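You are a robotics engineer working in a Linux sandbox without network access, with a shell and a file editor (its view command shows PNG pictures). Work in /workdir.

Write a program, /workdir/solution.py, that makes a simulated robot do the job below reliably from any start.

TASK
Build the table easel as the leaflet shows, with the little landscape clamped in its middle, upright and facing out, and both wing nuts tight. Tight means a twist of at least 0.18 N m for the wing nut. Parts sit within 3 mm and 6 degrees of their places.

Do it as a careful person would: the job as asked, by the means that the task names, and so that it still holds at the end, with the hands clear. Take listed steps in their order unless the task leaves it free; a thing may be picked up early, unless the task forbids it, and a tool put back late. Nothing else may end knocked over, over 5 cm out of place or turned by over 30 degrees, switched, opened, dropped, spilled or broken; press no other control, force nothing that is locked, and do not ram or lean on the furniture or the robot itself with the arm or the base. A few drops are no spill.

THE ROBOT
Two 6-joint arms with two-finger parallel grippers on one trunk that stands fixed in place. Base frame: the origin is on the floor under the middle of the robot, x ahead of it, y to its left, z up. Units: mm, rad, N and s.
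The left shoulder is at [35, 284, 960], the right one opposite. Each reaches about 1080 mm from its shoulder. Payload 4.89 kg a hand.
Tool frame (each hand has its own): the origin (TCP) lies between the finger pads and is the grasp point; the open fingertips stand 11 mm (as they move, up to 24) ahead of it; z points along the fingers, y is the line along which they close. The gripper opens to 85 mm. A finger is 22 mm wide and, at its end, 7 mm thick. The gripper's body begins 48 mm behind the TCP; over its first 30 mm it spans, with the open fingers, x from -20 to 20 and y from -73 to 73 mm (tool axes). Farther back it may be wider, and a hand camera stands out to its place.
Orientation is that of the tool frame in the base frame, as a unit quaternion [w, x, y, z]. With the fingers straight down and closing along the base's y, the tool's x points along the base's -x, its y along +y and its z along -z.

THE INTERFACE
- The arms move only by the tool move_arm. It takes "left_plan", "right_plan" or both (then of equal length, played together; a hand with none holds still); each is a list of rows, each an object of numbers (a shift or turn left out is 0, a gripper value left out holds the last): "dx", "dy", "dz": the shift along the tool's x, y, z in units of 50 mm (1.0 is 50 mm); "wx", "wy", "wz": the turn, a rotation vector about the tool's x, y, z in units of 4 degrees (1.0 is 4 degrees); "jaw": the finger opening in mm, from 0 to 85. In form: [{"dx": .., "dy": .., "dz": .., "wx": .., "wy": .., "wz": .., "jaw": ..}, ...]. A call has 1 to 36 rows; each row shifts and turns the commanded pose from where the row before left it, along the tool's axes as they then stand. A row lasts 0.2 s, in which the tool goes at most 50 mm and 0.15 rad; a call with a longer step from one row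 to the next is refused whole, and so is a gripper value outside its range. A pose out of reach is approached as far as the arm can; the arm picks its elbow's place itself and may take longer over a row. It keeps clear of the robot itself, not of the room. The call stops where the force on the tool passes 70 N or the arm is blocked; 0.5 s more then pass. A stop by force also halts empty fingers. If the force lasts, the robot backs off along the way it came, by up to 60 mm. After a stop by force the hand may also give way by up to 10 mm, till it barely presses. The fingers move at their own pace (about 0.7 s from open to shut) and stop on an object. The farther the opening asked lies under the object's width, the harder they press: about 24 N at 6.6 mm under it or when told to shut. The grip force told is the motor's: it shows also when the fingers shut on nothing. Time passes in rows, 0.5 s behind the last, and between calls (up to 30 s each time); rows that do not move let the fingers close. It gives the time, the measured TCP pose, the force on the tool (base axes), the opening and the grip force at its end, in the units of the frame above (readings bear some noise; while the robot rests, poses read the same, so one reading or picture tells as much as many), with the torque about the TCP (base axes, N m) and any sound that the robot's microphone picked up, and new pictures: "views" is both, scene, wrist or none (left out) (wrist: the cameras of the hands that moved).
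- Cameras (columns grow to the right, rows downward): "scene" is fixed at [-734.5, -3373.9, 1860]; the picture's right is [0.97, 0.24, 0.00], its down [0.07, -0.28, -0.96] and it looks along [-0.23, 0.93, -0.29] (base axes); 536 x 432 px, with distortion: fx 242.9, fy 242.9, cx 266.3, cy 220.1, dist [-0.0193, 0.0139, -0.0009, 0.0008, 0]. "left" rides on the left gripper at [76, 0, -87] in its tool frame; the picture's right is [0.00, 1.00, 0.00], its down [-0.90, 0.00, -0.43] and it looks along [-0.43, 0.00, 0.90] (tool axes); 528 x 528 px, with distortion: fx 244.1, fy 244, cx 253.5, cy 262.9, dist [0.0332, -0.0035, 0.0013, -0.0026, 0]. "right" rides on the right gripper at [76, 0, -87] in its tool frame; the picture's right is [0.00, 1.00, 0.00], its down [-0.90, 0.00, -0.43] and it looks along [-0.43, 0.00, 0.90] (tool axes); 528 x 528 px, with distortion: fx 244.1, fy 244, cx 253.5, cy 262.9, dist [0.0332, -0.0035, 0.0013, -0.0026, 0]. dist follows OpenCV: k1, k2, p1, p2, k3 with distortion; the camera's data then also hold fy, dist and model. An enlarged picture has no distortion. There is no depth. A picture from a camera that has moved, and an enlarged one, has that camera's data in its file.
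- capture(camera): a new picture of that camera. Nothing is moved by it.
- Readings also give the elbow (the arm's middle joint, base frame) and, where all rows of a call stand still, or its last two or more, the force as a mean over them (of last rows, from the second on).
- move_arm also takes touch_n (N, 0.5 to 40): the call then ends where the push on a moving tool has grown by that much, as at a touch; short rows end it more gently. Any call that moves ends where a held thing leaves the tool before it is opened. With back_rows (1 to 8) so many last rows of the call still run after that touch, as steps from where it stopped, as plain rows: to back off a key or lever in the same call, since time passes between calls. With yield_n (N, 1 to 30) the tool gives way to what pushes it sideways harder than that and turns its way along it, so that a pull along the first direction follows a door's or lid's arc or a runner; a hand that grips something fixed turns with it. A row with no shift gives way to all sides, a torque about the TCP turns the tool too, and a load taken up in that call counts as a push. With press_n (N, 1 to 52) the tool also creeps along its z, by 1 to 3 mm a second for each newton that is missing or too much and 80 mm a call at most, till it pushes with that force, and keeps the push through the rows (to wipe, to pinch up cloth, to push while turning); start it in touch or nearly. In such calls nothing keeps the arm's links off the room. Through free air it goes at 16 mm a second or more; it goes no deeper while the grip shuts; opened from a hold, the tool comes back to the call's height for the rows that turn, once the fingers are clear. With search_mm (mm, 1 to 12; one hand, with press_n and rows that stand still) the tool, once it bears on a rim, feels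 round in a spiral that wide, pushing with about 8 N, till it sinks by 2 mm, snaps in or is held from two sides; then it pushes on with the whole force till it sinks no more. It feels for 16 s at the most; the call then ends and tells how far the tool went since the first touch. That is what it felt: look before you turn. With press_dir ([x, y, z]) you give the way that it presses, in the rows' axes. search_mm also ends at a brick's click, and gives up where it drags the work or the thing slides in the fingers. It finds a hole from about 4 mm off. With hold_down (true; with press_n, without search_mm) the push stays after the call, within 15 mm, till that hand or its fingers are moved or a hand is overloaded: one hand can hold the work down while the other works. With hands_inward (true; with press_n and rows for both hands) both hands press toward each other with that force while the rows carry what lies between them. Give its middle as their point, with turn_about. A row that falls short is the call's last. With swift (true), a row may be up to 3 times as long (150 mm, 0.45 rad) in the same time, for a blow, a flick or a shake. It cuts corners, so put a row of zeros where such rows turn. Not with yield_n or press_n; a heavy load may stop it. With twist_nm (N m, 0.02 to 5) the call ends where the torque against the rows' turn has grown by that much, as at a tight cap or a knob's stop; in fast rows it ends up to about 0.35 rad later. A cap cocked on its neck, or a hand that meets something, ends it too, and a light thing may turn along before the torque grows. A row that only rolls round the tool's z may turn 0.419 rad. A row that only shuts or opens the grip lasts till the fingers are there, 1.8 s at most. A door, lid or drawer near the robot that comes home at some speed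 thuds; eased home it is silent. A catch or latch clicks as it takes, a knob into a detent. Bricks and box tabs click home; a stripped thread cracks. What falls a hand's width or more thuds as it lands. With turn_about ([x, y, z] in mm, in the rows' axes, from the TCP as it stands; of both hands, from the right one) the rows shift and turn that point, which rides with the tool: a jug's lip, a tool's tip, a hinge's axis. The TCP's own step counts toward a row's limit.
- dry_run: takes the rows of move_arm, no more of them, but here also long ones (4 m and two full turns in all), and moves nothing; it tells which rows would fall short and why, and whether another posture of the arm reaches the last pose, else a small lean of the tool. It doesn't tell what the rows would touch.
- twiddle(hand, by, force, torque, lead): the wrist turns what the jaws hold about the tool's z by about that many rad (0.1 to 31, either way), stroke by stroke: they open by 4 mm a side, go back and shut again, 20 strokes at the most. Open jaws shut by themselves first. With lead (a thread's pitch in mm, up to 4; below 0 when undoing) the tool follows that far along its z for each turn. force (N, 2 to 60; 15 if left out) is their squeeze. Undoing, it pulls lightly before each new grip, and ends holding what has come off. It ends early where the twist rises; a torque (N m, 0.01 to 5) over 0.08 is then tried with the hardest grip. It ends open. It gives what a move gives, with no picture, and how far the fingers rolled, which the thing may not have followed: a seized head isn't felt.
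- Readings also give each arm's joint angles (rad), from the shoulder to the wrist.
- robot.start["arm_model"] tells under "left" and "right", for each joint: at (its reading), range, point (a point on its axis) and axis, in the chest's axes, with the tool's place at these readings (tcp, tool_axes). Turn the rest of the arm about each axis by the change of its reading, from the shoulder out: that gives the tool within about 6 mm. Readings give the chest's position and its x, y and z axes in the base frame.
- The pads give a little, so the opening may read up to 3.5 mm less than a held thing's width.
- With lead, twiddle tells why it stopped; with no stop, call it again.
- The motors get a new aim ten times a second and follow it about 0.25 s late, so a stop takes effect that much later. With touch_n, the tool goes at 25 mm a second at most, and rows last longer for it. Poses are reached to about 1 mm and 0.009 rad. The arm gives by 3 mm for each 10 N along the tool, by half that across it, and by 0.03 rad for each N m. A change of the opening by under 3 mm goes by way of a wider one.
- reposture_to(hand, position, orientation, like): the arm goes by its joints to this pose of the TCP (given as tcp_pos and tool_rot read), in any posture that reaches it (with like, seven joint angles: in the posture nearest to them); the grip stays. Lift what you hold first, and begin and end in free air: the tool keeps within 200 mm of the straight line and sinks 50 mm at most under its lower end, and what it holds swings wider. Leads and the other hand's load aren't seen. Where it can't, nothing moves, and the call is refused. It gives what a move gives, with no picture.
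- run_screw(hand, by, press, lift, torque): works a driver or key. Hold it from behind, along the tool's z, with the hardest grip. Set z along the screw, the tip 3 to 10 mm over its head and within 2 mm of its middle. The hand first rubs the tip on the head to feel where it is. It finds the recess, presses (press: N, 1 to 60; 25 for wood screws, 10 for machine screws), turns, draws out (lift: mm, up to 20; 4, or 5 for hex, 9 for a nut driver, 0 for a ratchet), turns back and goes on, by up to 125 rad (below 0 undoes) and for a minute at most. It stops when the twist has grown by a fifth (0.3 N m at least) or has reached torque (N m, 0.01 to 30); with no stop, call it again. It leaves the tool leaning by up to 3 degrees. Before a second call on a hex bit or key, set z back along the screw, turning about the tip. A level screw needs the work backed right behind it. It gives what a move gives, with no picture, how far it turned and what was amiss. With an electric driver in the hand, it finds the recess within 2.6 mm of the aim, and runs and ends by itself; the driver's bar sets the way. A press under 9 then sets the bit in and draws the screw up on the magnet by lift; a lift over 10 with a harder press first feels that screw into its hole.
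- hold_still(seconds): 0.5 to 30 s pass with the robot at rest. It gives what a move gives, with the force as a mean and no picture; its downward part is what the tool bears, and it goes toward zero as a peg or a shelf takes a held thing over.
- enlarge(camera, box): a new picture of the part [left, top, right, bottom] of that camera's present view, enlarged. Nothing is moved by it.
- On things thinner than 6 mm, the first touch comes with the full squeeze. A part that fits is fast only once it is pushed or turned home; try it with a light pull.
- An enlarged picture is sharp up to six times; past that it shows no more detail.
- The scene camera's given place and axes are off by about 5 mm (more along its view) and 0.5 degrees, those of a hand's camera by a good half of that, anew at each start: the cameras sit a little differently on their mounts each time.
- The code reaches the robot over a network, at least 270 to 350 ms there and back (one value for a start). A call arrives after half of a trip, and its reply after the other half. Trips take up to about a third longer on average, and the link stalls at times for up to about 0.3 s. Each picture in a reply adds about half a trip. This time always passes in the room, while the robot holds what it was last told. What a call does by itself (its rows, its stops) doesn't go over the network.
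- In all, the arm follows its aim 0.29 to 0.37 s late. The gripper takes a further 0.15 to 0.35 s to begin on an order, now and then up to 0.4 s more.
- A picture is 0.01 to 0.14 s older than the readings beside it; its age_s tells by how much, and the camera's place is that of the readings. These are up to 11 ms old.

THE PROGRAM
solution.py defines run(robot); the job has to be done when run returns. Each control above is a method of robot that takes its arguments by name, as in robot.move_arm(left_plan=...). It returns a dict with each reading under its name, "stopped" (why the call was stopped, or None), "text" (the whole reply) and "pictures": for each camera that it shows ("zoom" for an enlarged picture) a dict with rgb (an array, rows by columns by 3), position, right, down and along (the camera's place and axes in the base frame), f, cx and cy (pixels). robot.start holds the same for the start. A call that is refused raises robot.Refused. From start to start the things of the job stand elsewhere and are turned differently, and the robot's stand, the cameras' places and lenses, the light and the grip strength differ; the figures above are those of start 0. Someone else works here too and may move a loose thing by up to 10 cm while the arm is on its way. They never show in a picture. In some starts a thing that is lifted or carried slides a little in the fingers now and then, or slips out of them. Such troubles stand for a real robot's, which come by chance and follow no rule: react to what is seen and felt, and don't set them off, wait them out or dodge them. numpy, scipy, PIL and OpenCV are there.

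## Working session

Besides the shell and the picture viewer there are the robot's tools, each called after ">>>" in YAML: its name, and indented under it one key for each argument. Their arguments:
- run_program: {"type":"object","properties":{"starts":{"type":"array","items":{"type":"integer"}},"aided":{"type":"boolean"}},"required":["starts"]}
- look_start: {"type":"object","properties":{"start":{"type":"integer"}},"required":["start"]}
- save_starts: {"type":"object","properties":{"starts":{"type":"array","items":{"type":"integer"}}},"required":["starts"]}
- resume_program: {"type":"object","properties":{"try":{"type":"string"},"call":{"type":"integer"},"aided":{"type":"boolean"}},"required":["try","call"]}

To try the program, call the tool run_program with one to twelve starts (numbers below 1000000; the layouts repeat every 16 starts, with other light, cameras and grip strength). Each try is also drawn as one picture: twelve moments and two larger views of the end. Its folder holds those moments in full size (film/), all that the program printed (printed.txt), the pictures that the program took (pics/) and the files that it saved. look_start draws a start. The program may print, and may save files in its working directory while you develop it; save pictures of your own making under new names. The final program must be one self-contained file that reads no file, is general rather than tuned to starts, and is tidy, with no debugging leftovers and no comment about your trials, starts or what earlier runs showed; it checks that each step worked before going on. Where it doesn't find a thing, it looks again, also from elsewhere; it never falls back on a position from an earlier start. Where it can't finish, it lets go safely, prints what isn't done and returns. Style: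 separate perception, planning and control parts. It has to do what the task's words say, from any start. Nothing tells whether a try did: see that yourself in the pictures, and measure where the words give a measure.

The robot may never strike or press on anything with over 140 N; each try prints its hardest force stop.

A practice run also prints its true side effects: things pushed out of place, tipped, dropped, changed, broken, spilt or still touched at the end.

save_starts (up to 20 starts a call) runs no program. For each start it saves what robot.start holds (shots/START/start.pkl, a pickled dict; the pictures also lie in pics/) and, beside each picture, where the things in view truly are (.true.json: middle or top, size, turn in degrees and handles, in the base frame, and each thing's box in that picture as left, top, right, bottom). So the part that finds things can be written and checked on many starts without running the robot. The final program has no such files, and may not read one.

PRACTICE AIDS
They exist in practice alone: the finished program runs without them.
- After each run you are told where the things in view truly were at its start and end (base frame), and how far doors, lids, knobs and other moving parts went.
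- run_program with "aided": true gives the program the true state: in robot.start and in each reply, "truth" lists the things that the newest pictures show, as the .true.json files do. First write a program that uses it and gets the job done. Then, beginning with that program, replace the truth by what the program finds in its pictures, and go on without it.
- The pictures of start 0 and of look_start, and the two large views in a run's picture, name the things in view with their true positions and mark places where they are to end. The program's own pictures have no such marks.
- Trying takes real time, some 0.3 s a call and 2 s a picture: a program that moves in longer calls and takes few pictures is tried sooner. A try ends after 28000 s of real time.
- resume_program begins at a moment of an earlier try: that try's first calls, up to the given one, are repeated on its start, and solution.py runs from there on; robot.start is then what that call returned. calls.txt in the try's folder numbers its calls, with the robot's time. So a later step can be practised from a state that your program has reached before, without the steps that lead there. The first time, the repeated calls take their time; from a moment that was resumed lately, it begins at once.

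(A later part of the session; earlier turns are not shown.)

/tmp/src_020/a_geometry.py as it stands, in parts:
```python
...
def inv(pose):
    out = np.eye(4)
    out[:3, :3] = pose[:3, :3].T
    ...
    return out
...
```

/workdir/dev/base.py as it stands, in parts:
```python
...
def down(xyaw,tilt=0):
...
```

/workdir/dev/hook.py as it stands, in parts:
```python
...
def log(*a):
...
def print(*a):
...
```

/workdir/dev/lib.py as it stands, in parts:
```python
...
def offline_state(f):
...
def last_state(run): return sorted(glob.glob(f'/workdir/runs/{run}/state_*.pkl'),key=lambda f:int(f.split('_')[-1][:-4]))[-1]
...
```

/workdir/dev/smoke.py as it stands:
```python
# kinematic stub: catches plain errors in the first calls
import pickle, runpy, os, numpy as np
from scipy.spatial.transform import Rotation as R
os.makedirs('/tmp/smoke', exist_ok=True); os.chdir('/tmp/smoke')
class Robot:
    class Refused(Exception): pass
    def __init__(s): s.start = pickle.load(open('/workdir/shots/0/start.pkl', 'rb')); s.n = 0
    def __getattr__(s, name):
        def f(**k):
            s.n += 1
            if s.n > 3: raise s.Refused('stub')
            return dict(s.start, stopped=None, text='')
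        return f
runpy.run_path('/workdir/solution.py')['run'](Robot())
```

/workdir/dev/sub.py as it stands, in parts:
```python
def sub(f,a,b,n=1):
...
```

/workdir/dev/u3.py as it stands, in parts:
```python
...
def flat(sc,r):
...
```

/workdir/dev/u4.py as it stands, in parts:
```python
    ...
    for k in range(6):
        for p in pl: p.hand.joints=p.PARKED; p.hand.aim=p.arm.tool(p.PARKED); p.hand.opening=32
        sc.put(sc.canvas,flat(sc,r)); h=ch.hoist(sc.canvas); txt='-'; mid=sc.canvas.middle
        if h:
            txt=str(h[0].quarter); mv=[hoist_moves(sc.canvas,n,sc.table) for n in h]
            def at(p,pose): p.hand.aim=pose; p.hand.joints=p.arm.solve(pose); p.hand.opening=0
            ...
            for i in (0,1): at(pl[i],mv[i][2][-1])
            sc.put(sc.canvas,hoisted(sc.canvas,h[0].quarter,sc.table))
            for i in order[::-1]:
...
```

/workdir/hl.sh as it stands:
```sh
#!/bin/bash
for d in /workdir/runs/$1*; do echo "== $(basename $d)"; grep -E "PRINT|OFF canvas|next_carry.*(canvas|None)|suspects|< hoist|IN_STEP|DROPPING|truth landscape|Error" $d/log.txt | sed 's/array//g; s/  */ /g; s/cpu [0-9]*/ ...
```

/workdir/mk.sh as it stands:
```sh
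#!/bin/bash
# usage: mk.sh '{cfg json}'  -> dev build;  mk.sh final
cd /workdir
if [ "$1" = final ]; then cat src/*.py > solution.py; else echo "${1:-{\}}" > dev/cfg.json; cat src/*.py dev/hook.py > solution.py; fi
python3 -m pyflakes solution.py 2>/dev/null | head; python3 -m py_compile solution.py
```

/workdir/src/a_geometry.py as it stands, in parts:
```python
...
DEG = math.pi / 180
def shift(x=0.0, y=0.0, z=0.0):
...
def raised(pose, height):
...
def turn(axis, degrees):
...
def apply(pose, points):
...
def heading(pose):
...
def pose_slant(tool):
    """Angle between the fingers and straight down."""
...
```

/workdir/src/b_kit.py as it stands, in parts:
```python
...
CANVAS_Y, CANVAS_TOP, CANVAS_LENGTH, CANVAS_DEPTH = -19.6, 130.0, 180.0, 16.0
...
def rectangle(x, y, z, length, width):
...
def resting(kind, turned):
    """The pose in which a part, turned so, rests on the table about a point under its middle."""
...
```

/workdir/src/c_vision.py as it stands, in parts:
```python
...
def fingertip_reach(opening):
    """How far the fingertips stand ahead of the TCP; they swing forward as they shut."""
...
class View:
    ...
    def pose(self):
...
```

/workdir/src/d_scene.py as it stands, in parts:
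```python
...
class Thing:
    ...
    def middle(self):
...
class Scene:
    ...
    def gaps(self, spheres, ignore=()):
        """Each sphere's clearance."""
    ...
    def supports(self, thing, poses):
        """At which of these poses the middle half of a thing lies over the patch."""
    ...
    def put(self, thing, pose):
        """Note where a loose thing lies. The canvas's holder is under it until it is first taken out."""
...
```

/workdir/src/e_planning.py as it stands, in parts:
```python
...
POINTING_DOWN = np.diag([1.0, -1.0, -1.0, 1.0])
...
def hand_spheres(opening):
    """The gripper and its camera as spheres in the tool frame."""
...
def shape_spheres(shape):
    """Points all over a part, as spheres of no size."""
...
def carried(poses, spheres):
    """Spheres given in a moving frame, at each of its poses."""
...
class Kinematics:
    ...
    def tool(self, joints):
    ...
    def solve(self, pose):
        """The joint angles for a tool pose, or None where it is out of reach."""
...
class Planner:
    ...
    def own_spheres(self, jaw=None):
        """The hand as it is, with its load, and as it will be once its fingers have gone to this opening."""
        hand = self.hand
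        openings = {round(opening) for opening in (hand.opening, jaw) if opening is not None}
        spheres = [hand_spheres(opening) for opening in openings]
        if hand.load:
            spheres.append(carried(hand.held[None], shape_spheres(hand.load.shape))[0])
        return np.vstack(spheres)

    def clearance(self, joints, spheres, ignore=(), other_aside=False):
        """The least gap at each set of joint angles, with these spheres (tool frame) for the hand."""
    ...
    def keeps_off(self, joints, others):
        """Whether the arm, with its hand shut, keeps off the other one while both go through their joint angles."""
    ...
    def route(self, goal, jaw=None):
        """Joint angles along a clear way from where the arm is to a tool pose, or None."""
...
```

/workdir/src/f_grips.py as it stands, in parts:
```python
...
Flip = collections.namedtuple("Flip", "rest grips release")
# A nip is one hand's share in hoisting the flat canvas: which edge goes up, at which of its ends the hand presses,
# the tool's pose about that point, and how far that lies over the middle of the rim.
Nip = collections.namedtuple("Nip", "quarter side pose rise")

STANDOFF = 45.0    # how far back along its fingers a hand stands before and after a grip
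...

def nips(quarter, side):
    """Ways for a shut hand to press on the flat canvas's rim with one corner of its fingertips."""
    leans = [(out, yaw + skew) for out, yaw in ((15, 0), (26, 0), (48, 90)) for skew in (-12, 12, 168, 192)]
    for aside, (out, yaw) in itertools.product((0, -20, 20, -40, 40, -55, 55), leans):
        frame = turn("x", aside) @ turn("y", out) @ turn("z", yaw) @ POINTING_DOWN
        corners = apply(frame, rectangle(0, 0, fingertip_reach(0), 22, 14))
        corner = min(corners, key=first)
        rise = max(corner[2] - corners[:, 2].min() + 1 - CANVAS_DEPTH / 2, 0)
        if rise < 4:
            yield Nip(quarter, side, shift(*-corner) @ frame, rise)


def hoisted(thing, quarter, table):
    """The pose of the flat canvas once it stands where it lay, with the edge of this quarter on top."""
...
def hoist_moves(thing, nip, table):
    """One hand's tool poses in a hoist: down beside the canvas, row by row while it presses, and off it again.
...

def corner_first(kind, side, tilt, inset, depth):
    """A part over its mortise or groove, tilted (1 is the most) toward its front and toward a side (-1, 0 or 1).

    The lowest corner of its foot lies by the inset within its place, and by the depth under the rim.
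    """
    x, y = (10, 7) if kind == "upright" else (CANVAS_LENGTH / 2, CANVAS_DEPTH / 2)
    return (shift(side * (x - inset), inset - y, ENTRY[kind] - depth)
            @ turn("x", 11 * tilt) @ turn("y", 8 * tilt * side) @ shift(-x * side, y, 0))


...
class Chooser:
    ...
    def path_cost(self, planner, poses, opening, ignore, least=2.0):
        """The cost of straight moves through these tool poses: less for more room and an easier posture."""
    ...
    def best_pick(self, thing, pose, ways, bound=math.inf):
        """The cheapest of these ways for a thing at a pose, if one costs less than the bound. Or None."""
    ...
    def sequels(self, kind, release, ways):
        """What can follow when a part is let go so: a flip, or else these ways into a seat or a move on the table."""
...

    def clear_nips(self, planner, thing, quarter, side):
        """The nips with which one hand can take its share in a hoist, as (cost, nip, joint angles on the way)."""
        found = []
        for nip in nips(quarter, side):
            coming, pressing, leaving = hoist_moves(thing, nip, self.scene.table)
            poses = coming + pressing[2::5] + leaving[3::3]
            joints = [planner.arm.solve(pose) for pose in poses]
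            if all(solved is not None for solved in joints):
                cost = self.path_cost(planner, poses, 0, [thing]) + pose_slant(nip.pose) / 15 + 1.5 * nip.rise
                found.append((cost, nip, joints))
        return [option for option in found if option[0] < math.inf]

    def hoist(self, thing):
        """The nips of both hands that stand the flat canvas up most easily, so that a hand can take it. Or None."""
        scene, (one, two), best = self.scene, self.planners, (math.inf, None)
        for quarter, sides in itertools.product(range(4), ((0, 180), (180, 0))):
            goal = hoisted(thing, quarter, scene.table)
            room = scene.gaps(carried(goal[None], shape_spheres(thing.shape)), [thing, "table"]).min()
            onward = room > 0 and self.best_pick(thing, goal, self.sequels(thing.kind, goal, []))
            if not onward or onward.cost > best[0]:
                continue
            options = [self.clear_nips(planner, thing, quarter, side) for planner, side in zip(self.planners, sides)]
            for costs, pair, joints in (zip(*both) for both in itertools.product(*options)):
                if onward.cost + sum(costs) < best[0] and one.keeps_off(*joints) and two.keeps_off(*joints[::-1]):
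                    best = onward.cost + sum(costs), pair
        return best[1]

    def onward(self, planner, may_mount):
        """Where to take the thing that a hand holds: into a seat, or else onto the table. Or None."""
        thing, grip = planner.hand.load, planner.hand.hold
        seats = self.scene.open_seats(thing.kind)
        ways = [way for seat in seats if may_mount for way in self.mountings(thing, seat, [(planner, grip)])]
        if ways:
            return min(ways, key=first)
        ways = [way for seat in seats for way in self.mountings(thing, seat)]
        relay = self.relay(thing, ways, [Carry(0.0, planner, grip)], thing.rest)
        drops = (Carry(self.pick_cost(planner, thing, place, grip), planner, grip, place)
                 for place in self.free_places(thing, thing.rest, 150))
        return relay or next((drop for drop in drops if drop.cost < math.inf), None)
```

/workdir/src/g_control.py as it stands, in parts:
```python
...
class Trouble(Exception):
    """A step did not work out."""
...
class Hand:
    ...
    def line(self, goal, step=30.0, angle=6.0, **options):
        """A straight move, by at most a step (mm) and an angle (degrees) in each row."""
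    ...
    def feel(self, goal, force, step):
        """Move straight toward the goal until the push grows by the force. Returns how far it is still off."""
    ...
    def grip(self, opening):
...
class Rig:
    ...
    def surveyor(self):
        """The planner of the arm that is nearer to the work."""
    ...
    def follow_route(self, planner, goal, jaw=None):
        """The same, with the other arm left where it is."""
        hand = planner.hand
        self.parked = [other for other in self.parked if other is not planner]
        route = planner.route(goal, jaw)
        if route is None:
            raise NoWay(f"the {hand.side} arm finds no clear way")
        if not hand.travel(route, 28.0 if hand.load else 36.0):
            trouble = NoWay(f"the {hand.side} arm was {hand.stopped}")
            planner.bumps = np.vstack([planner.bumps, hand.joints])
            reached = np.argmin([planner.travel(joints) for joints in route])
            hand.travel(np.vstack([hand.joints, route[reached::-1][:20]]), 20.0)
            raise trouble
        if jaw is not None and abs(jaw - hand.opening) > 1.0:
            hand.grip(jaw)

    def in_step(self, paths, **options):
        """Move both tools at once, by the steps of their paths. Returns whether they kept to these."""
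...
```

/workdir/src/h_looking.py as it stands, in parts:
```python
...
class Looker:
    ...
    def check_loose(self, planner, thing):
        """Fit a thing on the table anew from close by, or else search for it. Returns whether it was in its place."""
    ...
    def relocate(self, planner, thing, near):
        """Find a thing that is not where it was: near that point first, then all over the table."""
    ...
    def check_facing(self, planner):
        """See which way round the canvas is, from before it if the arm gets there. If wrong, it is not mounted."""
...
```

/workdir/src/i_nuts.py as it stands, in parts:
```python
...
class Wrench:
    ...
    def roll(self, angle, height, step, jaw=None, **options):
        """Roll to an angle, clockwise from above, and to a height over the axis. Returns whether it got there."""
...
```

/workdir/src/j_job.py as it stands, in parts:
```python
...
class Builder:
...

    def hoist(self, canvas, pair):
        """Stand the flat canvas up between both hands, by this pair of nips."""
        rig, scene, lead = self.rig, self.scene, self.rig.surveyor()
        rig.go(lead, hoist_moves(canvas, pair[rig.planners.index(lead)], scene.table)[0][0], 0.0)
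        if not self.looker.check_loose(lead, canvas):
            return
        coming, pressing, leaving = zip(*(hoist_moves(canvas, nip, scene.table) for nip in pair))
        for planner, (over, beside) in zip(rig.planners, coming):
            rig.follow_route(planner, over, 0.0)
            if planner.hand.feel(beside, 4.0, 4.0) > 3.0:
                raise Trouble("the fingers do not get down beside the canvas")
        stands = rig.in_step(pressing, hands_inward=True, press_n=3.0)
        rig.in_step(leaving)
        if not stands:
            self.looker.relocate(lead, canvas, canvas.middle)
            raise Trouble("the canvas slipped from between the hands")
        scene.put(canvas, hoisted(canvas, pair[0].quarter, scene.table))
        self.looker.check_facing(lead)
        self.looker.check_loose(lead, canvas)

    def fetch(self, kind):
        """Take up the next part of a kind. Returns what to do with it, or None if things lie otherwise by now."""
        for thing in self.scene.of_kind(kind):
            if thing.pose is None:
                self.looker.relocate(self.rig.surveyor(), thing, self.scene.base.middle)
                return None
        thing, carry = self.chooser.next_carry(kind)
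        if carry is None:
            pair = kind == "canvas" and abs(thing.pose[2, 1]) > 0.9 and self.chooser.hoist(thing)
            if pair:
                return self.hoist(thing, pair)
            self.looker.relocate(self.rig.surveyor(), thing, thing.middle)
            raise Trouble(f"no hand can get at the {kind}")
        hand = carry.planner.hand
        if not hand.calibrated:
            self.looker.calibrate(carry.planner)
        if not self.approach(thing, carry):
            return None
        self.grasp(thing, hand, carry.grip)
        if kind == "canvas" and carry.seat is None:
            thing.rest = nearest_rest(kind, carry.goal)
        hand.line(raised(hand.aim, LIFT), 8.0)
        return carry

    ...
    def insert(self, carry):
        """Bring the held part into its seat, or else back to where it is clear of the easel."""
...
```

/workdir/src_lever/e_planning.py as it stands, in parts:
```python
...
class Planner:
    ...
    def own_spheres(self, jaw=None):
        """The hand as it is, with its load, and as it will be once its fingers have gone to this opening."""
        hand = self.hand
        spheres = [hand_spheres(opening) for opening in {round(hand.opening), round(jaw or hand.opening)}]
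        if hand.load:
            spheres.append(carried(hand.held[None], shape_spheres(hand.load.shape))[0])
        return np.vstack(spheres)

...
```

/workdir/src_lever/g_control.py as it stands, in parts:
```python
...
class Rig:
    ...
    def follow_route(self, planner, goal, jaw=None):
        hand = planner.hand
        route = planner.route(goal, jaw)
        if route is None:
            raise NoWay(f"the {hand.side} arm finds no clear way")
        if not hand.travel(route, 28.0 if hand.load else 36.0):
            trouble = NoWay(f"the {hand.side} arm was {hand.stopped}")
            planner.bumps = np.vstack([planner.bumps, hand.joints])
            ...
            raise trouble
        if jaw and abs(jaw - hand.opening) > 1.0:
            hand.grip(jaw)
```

```bash
cd /workdir; ./hl.sh 064 | grep -v "PRINT calls\|suspects\|IN_STEP True" | cut -c1-110
```

```text
== 064_start256
PRINT the upright slipped out of the fingers
< next_carry  None
< hoist  ['HOIST', 0, (0, 25, 0.0), (180, 15, 0.0)]
PRINT the left arm finds no clear way
< next_carry  None
< hoist  ['HOIST', 0, (0, 25, 0.0), (180, 15, 0.0)]
PRINT the left arm finds no clear way
< next_carry  None
< hoist  ['HOIST', 0, (0, 25, 0.0), (180, 15, 0.0)]
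PRINT the left arm finds no clear way
< next_carry  None
< hoist  ['HOIST', 0, (0, 25, 0.0), (180, 15, 0.0)]
PRINT the left arm finds no clear way
< next_carry  None
< hoist  ['HOIST', 0, (0, 25, 0.0), (180, 15, 0.0)]
PRINT the left arm finds no clear way
< next_carry  None
< hoist  ['HOIST', 0, (0, 25, 0.0), (180, 15, 0.0)]
PRINT the left arm finds no clear way
PRINT the canvas could not be mounted
PRINT Not done: 1 x canvas not mounted
== 064_start257
PRINT no lay
< next_carry  canvas right cost 2.4 slant 0 open 32.0 lean 0 
 OFF canvas [ 0.1 -0.7 0.2]
 truth landscape [652.0, 13.0, 862.0] yaw -50.0 tilt 2 foot 797.0
PRINT The easel is built.
== 064_start258
PRINT something lies where the ledge was to be put
PRINT the ledge slipped out of the fingers
< next_carry  None
< hoist  None
PRINT no hand can get at the canvas
< next_carry  None
< hoist  None
PRINT no hand can get at the canvas
< next_carry  None
< hoist  None
PRINT no hand can get at the canvas
< next_carry  None
< hoist  None
PRINT no hand can get at the canvas
< next_carry  None
< hoist  None
PRINT no hand can get at the canvas
< next_carry  None
< hoist  None
PRINT no hand can get at the canvas
PRINT the canvas could not be mounted
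PRINT Not done: 1 x canvas not mounted
== 064_start259
PRINT the ledge slipped out of the fingers
 truth landscape [358.0, -494.0, 728.0] yaw -145.0 tilt 90 foot 720.0
< next_carry  None
< hoist  ['HOIST', 1, (0, 56, 0.0), (180, 15, 0.0)]
 truth landscape [358.0, -493.0, 810.0] yaw -144.0 tilt 90 foot 720.0
 truth landscape [364.0, -489.0, 810.0] yaw 36.0 tilt 90 foot 720.0
< next_carry  canvas right cost 4.7 slant 45 open 24 lean 90 RELAY [ 436. -329.3 721.2] lean 0
< next_carry  canvas right cost 2.4 slant 0 open 32.0 lean 0 
PRINT the canvas slipped out of the fingers
 truth landscape [398.0, -286.0, 728.0] yaw 40.0 tilt 90 foot 720.0
< next_carry  None
< hoist  ['HOIST', 0, (0, 15, 0.0), (180, 42, 0.2)]
 truth landscape [398.0, -285.0, 785.0] yaw 41.0 tilt 5 foot 720.0
 truth landscape [394.0, -280.0, 785.0] yaw 41.0 tilt 0 foot 720.0
< next_carry  canvas right cost 2.4 slant 0 open 32.0 lean 0 
 OFF canvas [-0.8 -0.2 1.2]
 truth landscape [520.0, -512.0, 862.0] yaw -87.0 tilt 2 foot 797.0
PRINT The easel is built.
== 064_start260
< next_carry  None
< hoist  ['HOIST', 0, (0, 15, 0.0), (180, 25, 0.0)]
 truth landscape [538.0, 81.0, 785.0] yaw 113.0 tilt 2 foot 720.0
 truth landscape [536.0, 80.0, 785.0] yaw 113.0 tilt 0 foot 720.0
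< next_carry  canvas right cost 2.4 slant 0 open 32.0 lean 0 
 OFF canvas [-0.1 -0.1 0.1]
 truth landscape [729.0, 110.0, 863.0] yaw -142.0 tilt 1 foot 797.0
PRINT The easel is built.
== 064_start261
< next_carry  None
< hoist  ['HOIST', 0, (180, 15, 0.0), (0, 15, 0.0)]
 truth landscape [565.0, 205.0, 785.0] yaw -135.0 tilt 5 foot 720.0
 truth landscape [561.0, 209.0, 785.0] yaw -135.0 tilt 1 foot 720.0
< next_carry  canvas right cost 2.4 slant 0 open 32.0 lean 0 
 OFF canvas [-1.3 -0.7 0.5]
 truth landscape [681.0, 29.0, 862.0] yaw -40.0 tilt 2 foot 797.0
PRINT The easel is built.
== 064_start262
< next_carry  None
< hoist  ['HOIST', 3, (180, 15, 0.0), (0, 15, 0.0)]
 truth landscape [578.0, -67.0, 810.0] yaw -91.0 tilt 90 foot 720.0
 truth landscape [579.0, -61.0, 810.0] yaw 89.0 tilt 90 foot 720.0
< next_carry  canvas right cost 4.3 slant 45 open 24 lean 90 RELAY [510.1 28. 720.4] lean 0
< next_carry  canvas right cost 2.4 slant 0 open 32.0 lean 0 
PRINT the canvas slipped out of the fingers
 truth landscape [508.0, 26.0, 785.0] yaw -40.0 tilt 1 foot 720.0
< next_carry  canvas right cost 2.4 slant 0 open 32.0 lean 0 
 OFF canvas [-0.2 -0.5 0.2]
 truth landscape [686.0, 31.0, 862.0] yaw -48.0 tilt 2 foot 797.0
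PRINT The easel is built.
== 064_start263
< next_carry  None
< hoist  ['HOIST', 0, (0, 15, 0.0), (180, 15, 0.0)]
 truth landscape [495.0, -101.0, 785.0] yaw 133.0 tilt 1 foot 720.0
 truth landscape [496.0, -100.0, 785.0] yaw 133.0 tilt 0 foot 720.0
< next_carry  canvas right cost 2.4 slant 0 open 32.0 lean 0 
 OFF canvas [-0.1 -0.9 0.2]
 truth landscape [664.0, 24.0, 862.0] yaw -51.0 tilt 2 foot 797.0
PRINT The easel is built.
== 064_start264
PRINT the easel was not where it had been
< next_carry  None
< hoist  ['HOIST', 0, (0, 42, 0.2), (180, 25, 0.0)]
< next_carry  None
< hoist  ['HOIST', 0, (0, 59, 2.2), (180, 15, 0.0)]
 truth landscape [309.0, -588.0, 785.0] yaw 93.0 tilt 2 foot 720.0
 truth landscape [312.0, -588.0, 785.0] yaw 93.0 tilt 1 foot 720.0
< next_carry  canvas right cost 4.1 slant 0 open 32.0 lean 0 
 OFF canvas [-0.8 -0.4 -0.4]
 truth landscape [500.0, -518.0, 862.0] yaw -90.0 tilt 2 foot 797.0
PRINT The easel is built.
== 064_start265
< next_carry  None
< hoist  ['HOIST', 0, (180, 15, 0.0), (0, 15, 0.0)]
PRINT the fingers do not get down beside the canvas
< next_carry  None
< hoist  ['HOIST', 0, (180, 15, 0.0), (0, 15, 0.0)]
< next_carry  None
< hoist  ['HOIST', 0, (180, 15, 0.0), (0, 25, 0.0)]
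 truth landscape [483.0, -22.0, 785.0] yaw -53.0 tilt 4 foot 720.0
 truth landscape [477.0, -26.0, 785.0] yaw -53.0 tilt 2 foot 720.0
< next_carry  canvas right cost 2.4 slant 0 open 32.0 lean 0 
 OFF canvas [ 0.7 -0.9 0.2]
 truth landscape [672.0, 50.0, 862.0] yaw -149.0 tilt 2 foot 797.0
PRINT The easel is built.
== 064_start266
< next_carry  None
< hoist  None
PRINT no hand can get at the canvas
< next_carry  None
< hoist  ['HOIST', 1, (0, 25, 0.0), (180, 15, 0.0)]
 truth landscape [599.0, -58.0, 812.0] yaw 1.0 tilt 90 foot 721.0
 truth landscape [604.0, -57.0, 810.0] yaw -172.0 tilt 90 foot 720.0
< next_carry  canvas left cost 17.4 slant 0 open 24 lean 90 RELAY [576.2 167.8 810.6] lean 90
PRINT the canvas slipped out of the fingers
 truth landscape [605.0, -56.0, 810.0] yaw 8.0 tilt 90 foot 720.0
< next_carry  canvas left cost 17.4 slant 0 open 24 lean 90 RELAY [576.2 167.8 810.6] lean 90
< next_carry  canvas right cost 4.3 slant 45 open 24 lean 90 RELAY [ 697.7 -196.4 720.9] lean 0
< next_carry  canvas right cost 2.4 slant 0 open 32.0 lean 0 
 OFF canvas [ 0. -0.5 0.4]
 truth landscape [681.0, 23.0, 863.0] yaw -34.0 tilt 1 foot 797.0
PRINT The easel is built.
== 064_start267
PRINT the upright slipped out of the fingers
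< next_carry  None
< hoist  None
PRINT no hand can get at the canvas
< next_carry  None
< hoist  None
PRINT no hand can get at the canvas
< next_carry  None
< hoist  None
PRINT no hand can get at the canvas
< next_carry  None
< hoist  None
PRINT no hand can get at the canvas
< next_carry  None
< hoist  None
PRINT no hand can get at the canvas
< next_carry  None
< hoist  None
PRINT no hand can get at the canvas
PRINT the canvas could not be mounted
PRINT Not done: 1 x canvas not mounted
```

```bash
cd /workdir; cat > dev/u7.py <<'EOF'
import re,glob,sys,numpy as np
for f in sorted(sum((glob.glob(f'/workdir/runs/{p}*/log.txt') for p in sys.argv[1:]),[])):
    L=open(f).read().split('\n'); T=[]; tr=[]; h=''
    for l in L:
        if '< hoist' in l: T=[]; tr=[]; h=l.split("'HOIST',")[-1]
        if 'hands_inward' in l: T.append(np.array(re.search(r'tcp \[(.*?)\]',l).group(1).split(),float))
        if 'truth landscape' in l and T and len(tr)<2:
            tr.append(np.array(re.search(r'\[(.*?)\]',l).group(1).split(','),float))
            if len(tr)==2:
                u=(T[0]-T[-1])[:2]; u/=np.linalg.norm(u); print(f.split('/')[-2],h,'shift on release along u %.1f'%((tr[1]-tr[0])[:2]@u))
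EOF
python3 dev/u7.py 061 062 064; grep -B12 -A3 "do not get down" runs/064_start265/log.txt | cut -c1-220; grep -m1 -B12 "no clear way" runs/064_start256/log.txt | cut -c1-200
cat > dev/u8.py <<'EOF'
exec(open('/workdir/dev/lib.py').read())
b=offline_state(last_state(sys.argv[1])); sc,ch,pl=b.scene,b.chooser,b.rig.planners; thing=sc.canvas
pair=ch.hoist(thing); print(b.rig.surveyor().hand.side,[p.hand.side for p in b.rig.parked])
for p,n in zip(pl,pair):
    over=hoist_moves(thing,n,sc.table)[0][0]; q=p.arm.solve(over)
    print(p.hand.side,p.hand.opening,p.hand.tool[:3,3],over[:3,3],[p.clearance(q,hand_spheres(o)) for o in (0,85)],p.route(over,0.0) is not None)
    p.hand.opening=0; print(p.route(over,0.0) is not None)
EOF
OMP_NUM_THREADS=1 python3 dev/u8.py 064_start256; for r in 258 267; do OMP_NUM_THREADS=1 python3 dev/u6.py $(ls -t runs/064_start$r/state_*.pkl | sort -t_ -k3 -n | tail -1); done
```

```text
061_start244  0, (0, 15, 0.0), (180, 15, 0.0)] shift on release along u -2.7
062_start233  0, (0, 15, 0.0), (180, 15, 0.0)] shift on release along u -5.8
064_start259  1, (0, 56, 0.0), (180, 15, 0.0)] shift on release along u -7.2
064_start259  0, (0, 15, 0.0), (180, 42, 0.2)] shift on release along u -6.4
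064_start260  0, (0, 15, 0.0), (180, 25, 0.0)] shift on release along u -2.2
064_start261  0, (180, 15, 0.0), (0, 15, 0.0)] shift on release along u -5.7
064_start262  3, (180, 15, 0.0), (0, 15, 0.0)] shift on release along u -6.0
064_start263  0, (0, 15, 0.0), (180, 15, 0.0)] shift on release along u -1.4
064_start264  0, (0, 59, 2.2), (180, 15, 0.0)] shift on release along u -3.0
064_start265  0, (180, 15, 0.0), (0, 25, 0.0)] shift on release along u -7.2
064_start266  1, (0, 25, 0.0), (180, 15, 0.0)] shift on release along u -5.1
STATE 104
> mount canvas
< next_carry cpu 4 None
< hoist cpu 3 ['HOIST', 0, (180, 15, 0.0), (0, 15, 0.0)]
> hoist canvas
  #105 t306 move_arm {'right_plan': 30}  tcp [ 634.9 -132.6  794.3] F [-0.6  0.3  0. ] T [-2. -2.  1.] gap 32.0  
  #106 t308 move_arm {'right_plan': 1} [0.0] tcp [ 634.8 -132.6  794.3] F [ 0.3  0.6 -0.4] T [-1.  2. -2.] gap 0.1  
     EXTRA {'1.82 times; it has an f, cx and cy of its own': ''}
    fit canvas moved [ 0.9  0.2 -0.1  0.  -0.  -0. ] agree 0.92 vs truth [ 0.9 -0.3  0.8] yaw 0.5 tilt 90.2/90
  #108 t316 move_arm {'left_plan': 29}  tcp [497.2  55.4 793.2] F [ 1.   0.7 -0.5] T [ 1. -1.  1.] gap 84.9  
  #109 t318 move_arm {'left_plan': 1} [0.0] tcp [497.2  55.5 793.2] F [ 0.5  0.  -1. ] T [1. 1. 3.] gap 0.0  
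  #110 t321 move_arm {'left_plan': 12, 'touch_n': 4.0}  tcp [500.6  57.  761.9] F [-0.4 -0.3  1.3] T [-3. -4.  1.] gap 0.0 stopped in row 10 (left hand): TOUCH 
PRINT the fingers do not get down beside the canvas
< next_carry cpu 4 None
< hoist cpu 3 ['HOIST', 0, (180, 15, 0.0), (0, 15, 0.0)]
> hoist canvas
< suspects cpu 7 [(0.74, array([429.3,  90.3, 728.5]), 90), (0.67, array([273.7, -42.4, 800.7]), 125), (0.24, array([515.9, -31.1, 803.2]), 87)]
  #132 t351 move_arm {'right_plan': 4}  tcp [486.7 -14.8 911.6] F [-0.3  0.2  0.3] T [ 0.  1. -2.] gap 32.0  
< turn_canvas cpu 0 False
STATE 133
> mount canvas
< next_carry cpu 5 None
< hoist cpu 2 ['HOIST', 0, (0, 25, 0.0), (180, 15, 0.0)]
> hoist canvas
  #134 t361 move_arm {'right_plan': 9}  tcp [478.  -69.1 794.2] F [ 0.5 -0.3 -0.4] T [ 1.  0. -4.] gap 32.0  
  #135 t363 move_arm {'right_plan': 1} [0.0] tcp [478.1 -68.9 794.2] F [0.2 0.2 0.5] T [-2.  0. -1.] gap 0.0  
     EXTRA {'2.56 times; it has an f, cx and cy of its own': ''}
    fit canvas moved [ 0.4  0.   0.3 -0.  -0.1 -0. ] agree 0.93 vs truth [-0.3  0.2  0.6] yaw 0.2 tilt 89.9/90
PRINT the left arm finds no clear way
right ['left', 'right']
left 85.2 [ 349.1  424.6 1396.5] [583.56 138.24 794.  ] [array([16.19]), array([-6.59])] False
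True
right 0.0 [ 350.2 -425.3 1398.1] [477.9  -68.4  793.48] [array([31.69]), array([41.87])] True
True
0 (0, 180) +0/13/0 nan nan
0 (180, 0) +0/0/0 nan nan
1 (0, 180) +6/3/0 -36.5 7.0
1 (180, 0) +0/16/0 nan nan
2 (0, 180) -0/17/0 nan nan
2 (180, 0) -20/8/144 121.3 149.5
3 (0, 180) +0/3/0 nan nan
3 (180, 0) +5/16/0 5.7 36.6
0 (0, 180) +0/0/0 nan nan
0 (180, 0) +0/0/0 nan nan
1 (0, 180) +0/2/0 nan nan
1 (180, 0) +0/9/0 nan nan
2 (0, 180) -0/0/0 nan nan
2 (180, 0) -0/0/0 nan nan
3 (0, 180) +6/24/0 8.7 22.5
3 (180, 0) +0/11/0 nan nan
```

```bash
cd /workdir; python3 - <<'EOF'
import sys; sys.path.insert(0,'dev')
from sub import sub
s=open('src/f_grips.py').read()
a=s.index('def nips('); b=s.index('def corner_first(')
s=s[:a]+'''def nips(goal, quarter, side):
    """Ways for a shut hand to press on the flat canvas's rim with one corner of its fingertips."""
    leans = [(out, yaw + skew) for out, yaw in ((15, 0), (26, 0), (48, 90)) for skew in (-12, 12, 168, 192)]
    for aside, (out, yaw) in itertools.product((0, -20, 20, -40, 40, -55, 55), leans):
        frame = turn("x", aside) @ turn("y", out) @ turn("z", yaw) @ POINTING_DOWN
        corners = apply(frame, rectangle(0, 0, fingertip_reach(0), 22, 14))
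        corner = min(corners, key=first)
        rise = max(corner[2] - corners[:, 2].min() + 1 - CANVAS_DEPTH / 2, 0)
        if rise < 4:
            yield Nip(goal, quarter, side, shift(*-corner) @ frame, rise)


def hoist_moves(thing, nip):
    """One hand's tool poses in a hoist: down beside the canvas, row by row while it presses, and off it again.

    The hands lift the canvas by one edge and rock against each other, so that it swings down. Their rounded tips
    bear a little high, so it hangs aslant; once it is on the table, they set it straight.
    """
    length, height = np.roll((CANVAS_LENGTH, CANVAS_TOP), nip.quarter)
    lever, edge = height / 2 - 16, shift(z=CANVAS_TOP / 2) @ turn("y", 90 * nip.quarter) @ turn("z", nip.side)
    up = (thing.pose @ edge)[2, 1]
    start, end = (pose @ edge @ shift(length / 2, up * nip.rise, lever) for pose in (thing.pose, nip.goal))
    low = shift(*start[:3, 3] - end[:3, 3]) @ end
    high = end @ shift(0, -up * (3.5 + 0.6 * nip.rise) * (1 + height / 2 / lever), 10)
    pressing = [*(low @ shift(x) for x in (8, 4, 0, 0, 0, 0)), *np.linspace(low, high, 20),
                *(high @ turn("x", (8 - row / 4) * math.sin(row * 36 * DEG)) for row in range(25)),
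                *np.linspace(high, raised(high, -11), 10), *np.linspace(raised(high, -12), raised(end, -3), 8)]
    coming = [low @ shift(8, 0, STANDOFF), pressing[0]]
    leaving = [end @ shift(x, 0, z) for x, z in ((0, 0), (1, 0), (3, 0), (9, 0), (14, 8), (16, 25), (16, STANDOFF))]
    return [[frame @ nip.pose for frame in frames] for frames in (coming, pressing, leaving)]


'''+s[b:]
a=s.index('    def clear_nips('); b=s.index('    def onward(')
s=s[:a]+'''    def clear_nips(self, planner, thing, candidates):
        """Those of the nips that a hand has the reach and room for, as (cost, nip, joint angles on the way)."""
        found = []
        for nip in candidates:
            coming, pressing, leaving = hoist_moves(thing, nip)
            poses = coming + pressing[2::5] + leaving[3::3]
            joints = [planner.arm.solve(pose) for pose in poses]
            if all(solved is not None for solved in joints):
                cost = self.path_cost(planner, poses, 0, [thing]) + pose_slant(nip.pose) / 15 + 1.5 * nip.rise
                found.append((cost, nip, joints))
        return [option for option in found if option[0] < math.inf]

    def hoists(self, thing, offset):
        """Pairs of nips that stand the flat canvas up this far from its middle, fit to be taken, as (cost, pair)."""
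        scene, (one, two) = self.scene, self.planners
        for quarter, sides in itertools.product(range(4), ((0, 180), (180, 0))):
            edge = turn("y", 90 * quarter)
            goal = (shift(*thing.middle[:2], scene.table) @ turn("z", heading(thing.pose @ edge)) @ shift(y=offset)
                    @ resting(thing.kind, inv(edge)))
            room = scene.gaps(carried(goal[None], shape_spheres(thing.shape)), [thing, "table"]).min()
            safe = room > 0 and (not offset or scene.supports(thing, goal[None])[0])
            onward = safe and self.best_pick(thing, goal, self.sequels(thing.kind, goal, []))
            if onward:
                options = [self.clear_nips(planner, thing, nips(goal, quarter, side))
                           for planner, side in zip(self.planners, sides)]
                both = sorted(itertools.product(*options), key=lambda pair: pair[0][0] + pair[1][0])
                for costs, pair, joints in itertools.starmap(zip, both):
                    if one.keeps_off(*joints) and two.keeps_off(*joints[::-1]):
                        yield onward.cost + sum(costs), pair
                        break

    def hoist(self, thing):
        """The pair of nips that stands the canvas up most easily, if it lies flat. Or None."""
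        if thing.kind != "canvas" or abs(thing.pose[2, 1]) < 0.9:
            return None
        cheapest = (min(self.hoists(thing, offset), key=first, default=None) for offset in (0, -45, 45))
        return next((pair for _, pair in filter(None, cheapest)), None)

'''+s[b:]
open('src/f_grips.py','w').write(s)
sub('src/f_grips.py','''# A nip is one hand's share in hoisting the flat canvas: which edge goes up, at which of its ends the hand presses,
# the tool's pose about that point, and how far that lies over the middle of the rim.
Nip = collections.namedtuple("Nip", "quarter side pose rise")''','''# A nip is one hand's share in hoisting the flat canvas to a goal: which edge goes up, at which of its ends the hand
# presses, the tool's pose about that point, and how far that point lies over the middle of the rim.
Nip = collections.namedtuple("Nip", "goal quarter side pose rise")''')
s=open('src/j_job.py').read()
a=s.index('    def hoist('); b=s.index('    def fetch(')
s=s[:a]+'''    def hoist(self, canvas, pair):
        """Stand the flat canvas up between both hands, by this pair of nips."""
        rig, lead = self.rig, self.rig.surveyor()
        for planner, nip in sorted(zip(rig.planners, pair), key=lambda share: share[0] is not lead):
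            planner.hand.grip(0.0)
            go = rig.go if planner is lead else rig.follow_route
            go(planner, hoist_moves(canvas, nip)[0][0])
        if not self.looker.check_loose(lead, canvas):
            return
        coming, pressing, leaving = zip(*(hoist_moves(canvas, nip) for nip in pair))
        for hand, (over, beside) in zip(rig.hands, coming):
            hand.line(over, 8.0)
            if hand.feel(beside, 4.0, 4.0) > 3.0:
                raise Trouble("the fingers do not get down beside the canvas")
        stands = rig.in_step(pressing, hands_inward=True, press_n=3.0)
        rig.in_step(leaving)
        if not stands:
            self.looker.relocate(lead, canvas, canvas.middle)
            raise Trouble("the canvas slipped from between the hands")
        self.scene.put(canvas, pair[0].goal)
        self.looker.check_facing(lead)
        self.looker.check_loose(lead, canvas)

'''+s[b:]
open('src/j_job.py','w').write(s)
sub('src/j_job.py','pair = kind == "canvas" and abs(thing.pose[2, 1]) > 0.9 and self.chooser.hoist(thing)','pair = self.chooser.hoist(thing)')
sub('src/g_control.py','if jaw is not None and abs(jaw - hand.opening)','if jaw and abs(jaw - hand.opening)')
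sub('src/e_planning.py','''        openings = {round(opening) for opening in (hand.opening, jaw) if opening is not None}
        spheres = [hand_spheres(opening) for opening in openings]
''','''        spheres = [hand_spheres(opening) for opening in {round(hand.opening), round(jaw or hand.opening)}]
''')
s=open('dev/u4.py').read().replace('n,sc.table) for','n) for').replace('hoisted(sc.canvas,h[0].quarter,sc.table)','h[0].goal').replace('opening=32','opening=0')
open('dev/u4.py','w').write(s)
EOF
export OMP_NUM_THREADS=1; (timeout 500 python3 dev/u4.py 2 3 10 > /tmp/a.txt 2>&1 &  timeout 500 python3 dev/u4.py 8 11 0 > /tmp/b.txt 2>&1; wait); cat /tmp/a.txt /tmp/b.txt | cut -c1-200
```

```text
2 (294,-508):2 (276,-497):2 (254,-543):- (254,-454):2 (345,-475):3 (317,-488):1 38
3 (302,-347):0 (254,-399):- (335,-421):0 (262,-267):2 (293,-373):0 (316,-339):0 26
10 (573,-116):0 (535,-181):0 (613,315):- (590,-131):0 (439,-54):0 (471,72):0 47
8 (396,-303):- (309,-286):0 (300,-579):1 (267,-625):0 (257,-593):- (292,-521):3 25
11 (188,-446):- (457,-224):0I (202,-325):- (203,-358):- (190,-575):- (199,-470):- 17
0 (429,158):0 (501,125):0 (447,4):0 (444,-25):0 (534,181):0 (558,-121):2 38
```

```bash
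cd /workdir; ./mk.sh '{"lay":1,"until":"canvas"}'; python3 dev/smoke.py | tail -2
```

```text
Not done: 2 x upright not mounted; 1 x ledge not mounted; 1 x canvas not mounted
calls 3 cpu 1 real 0
```

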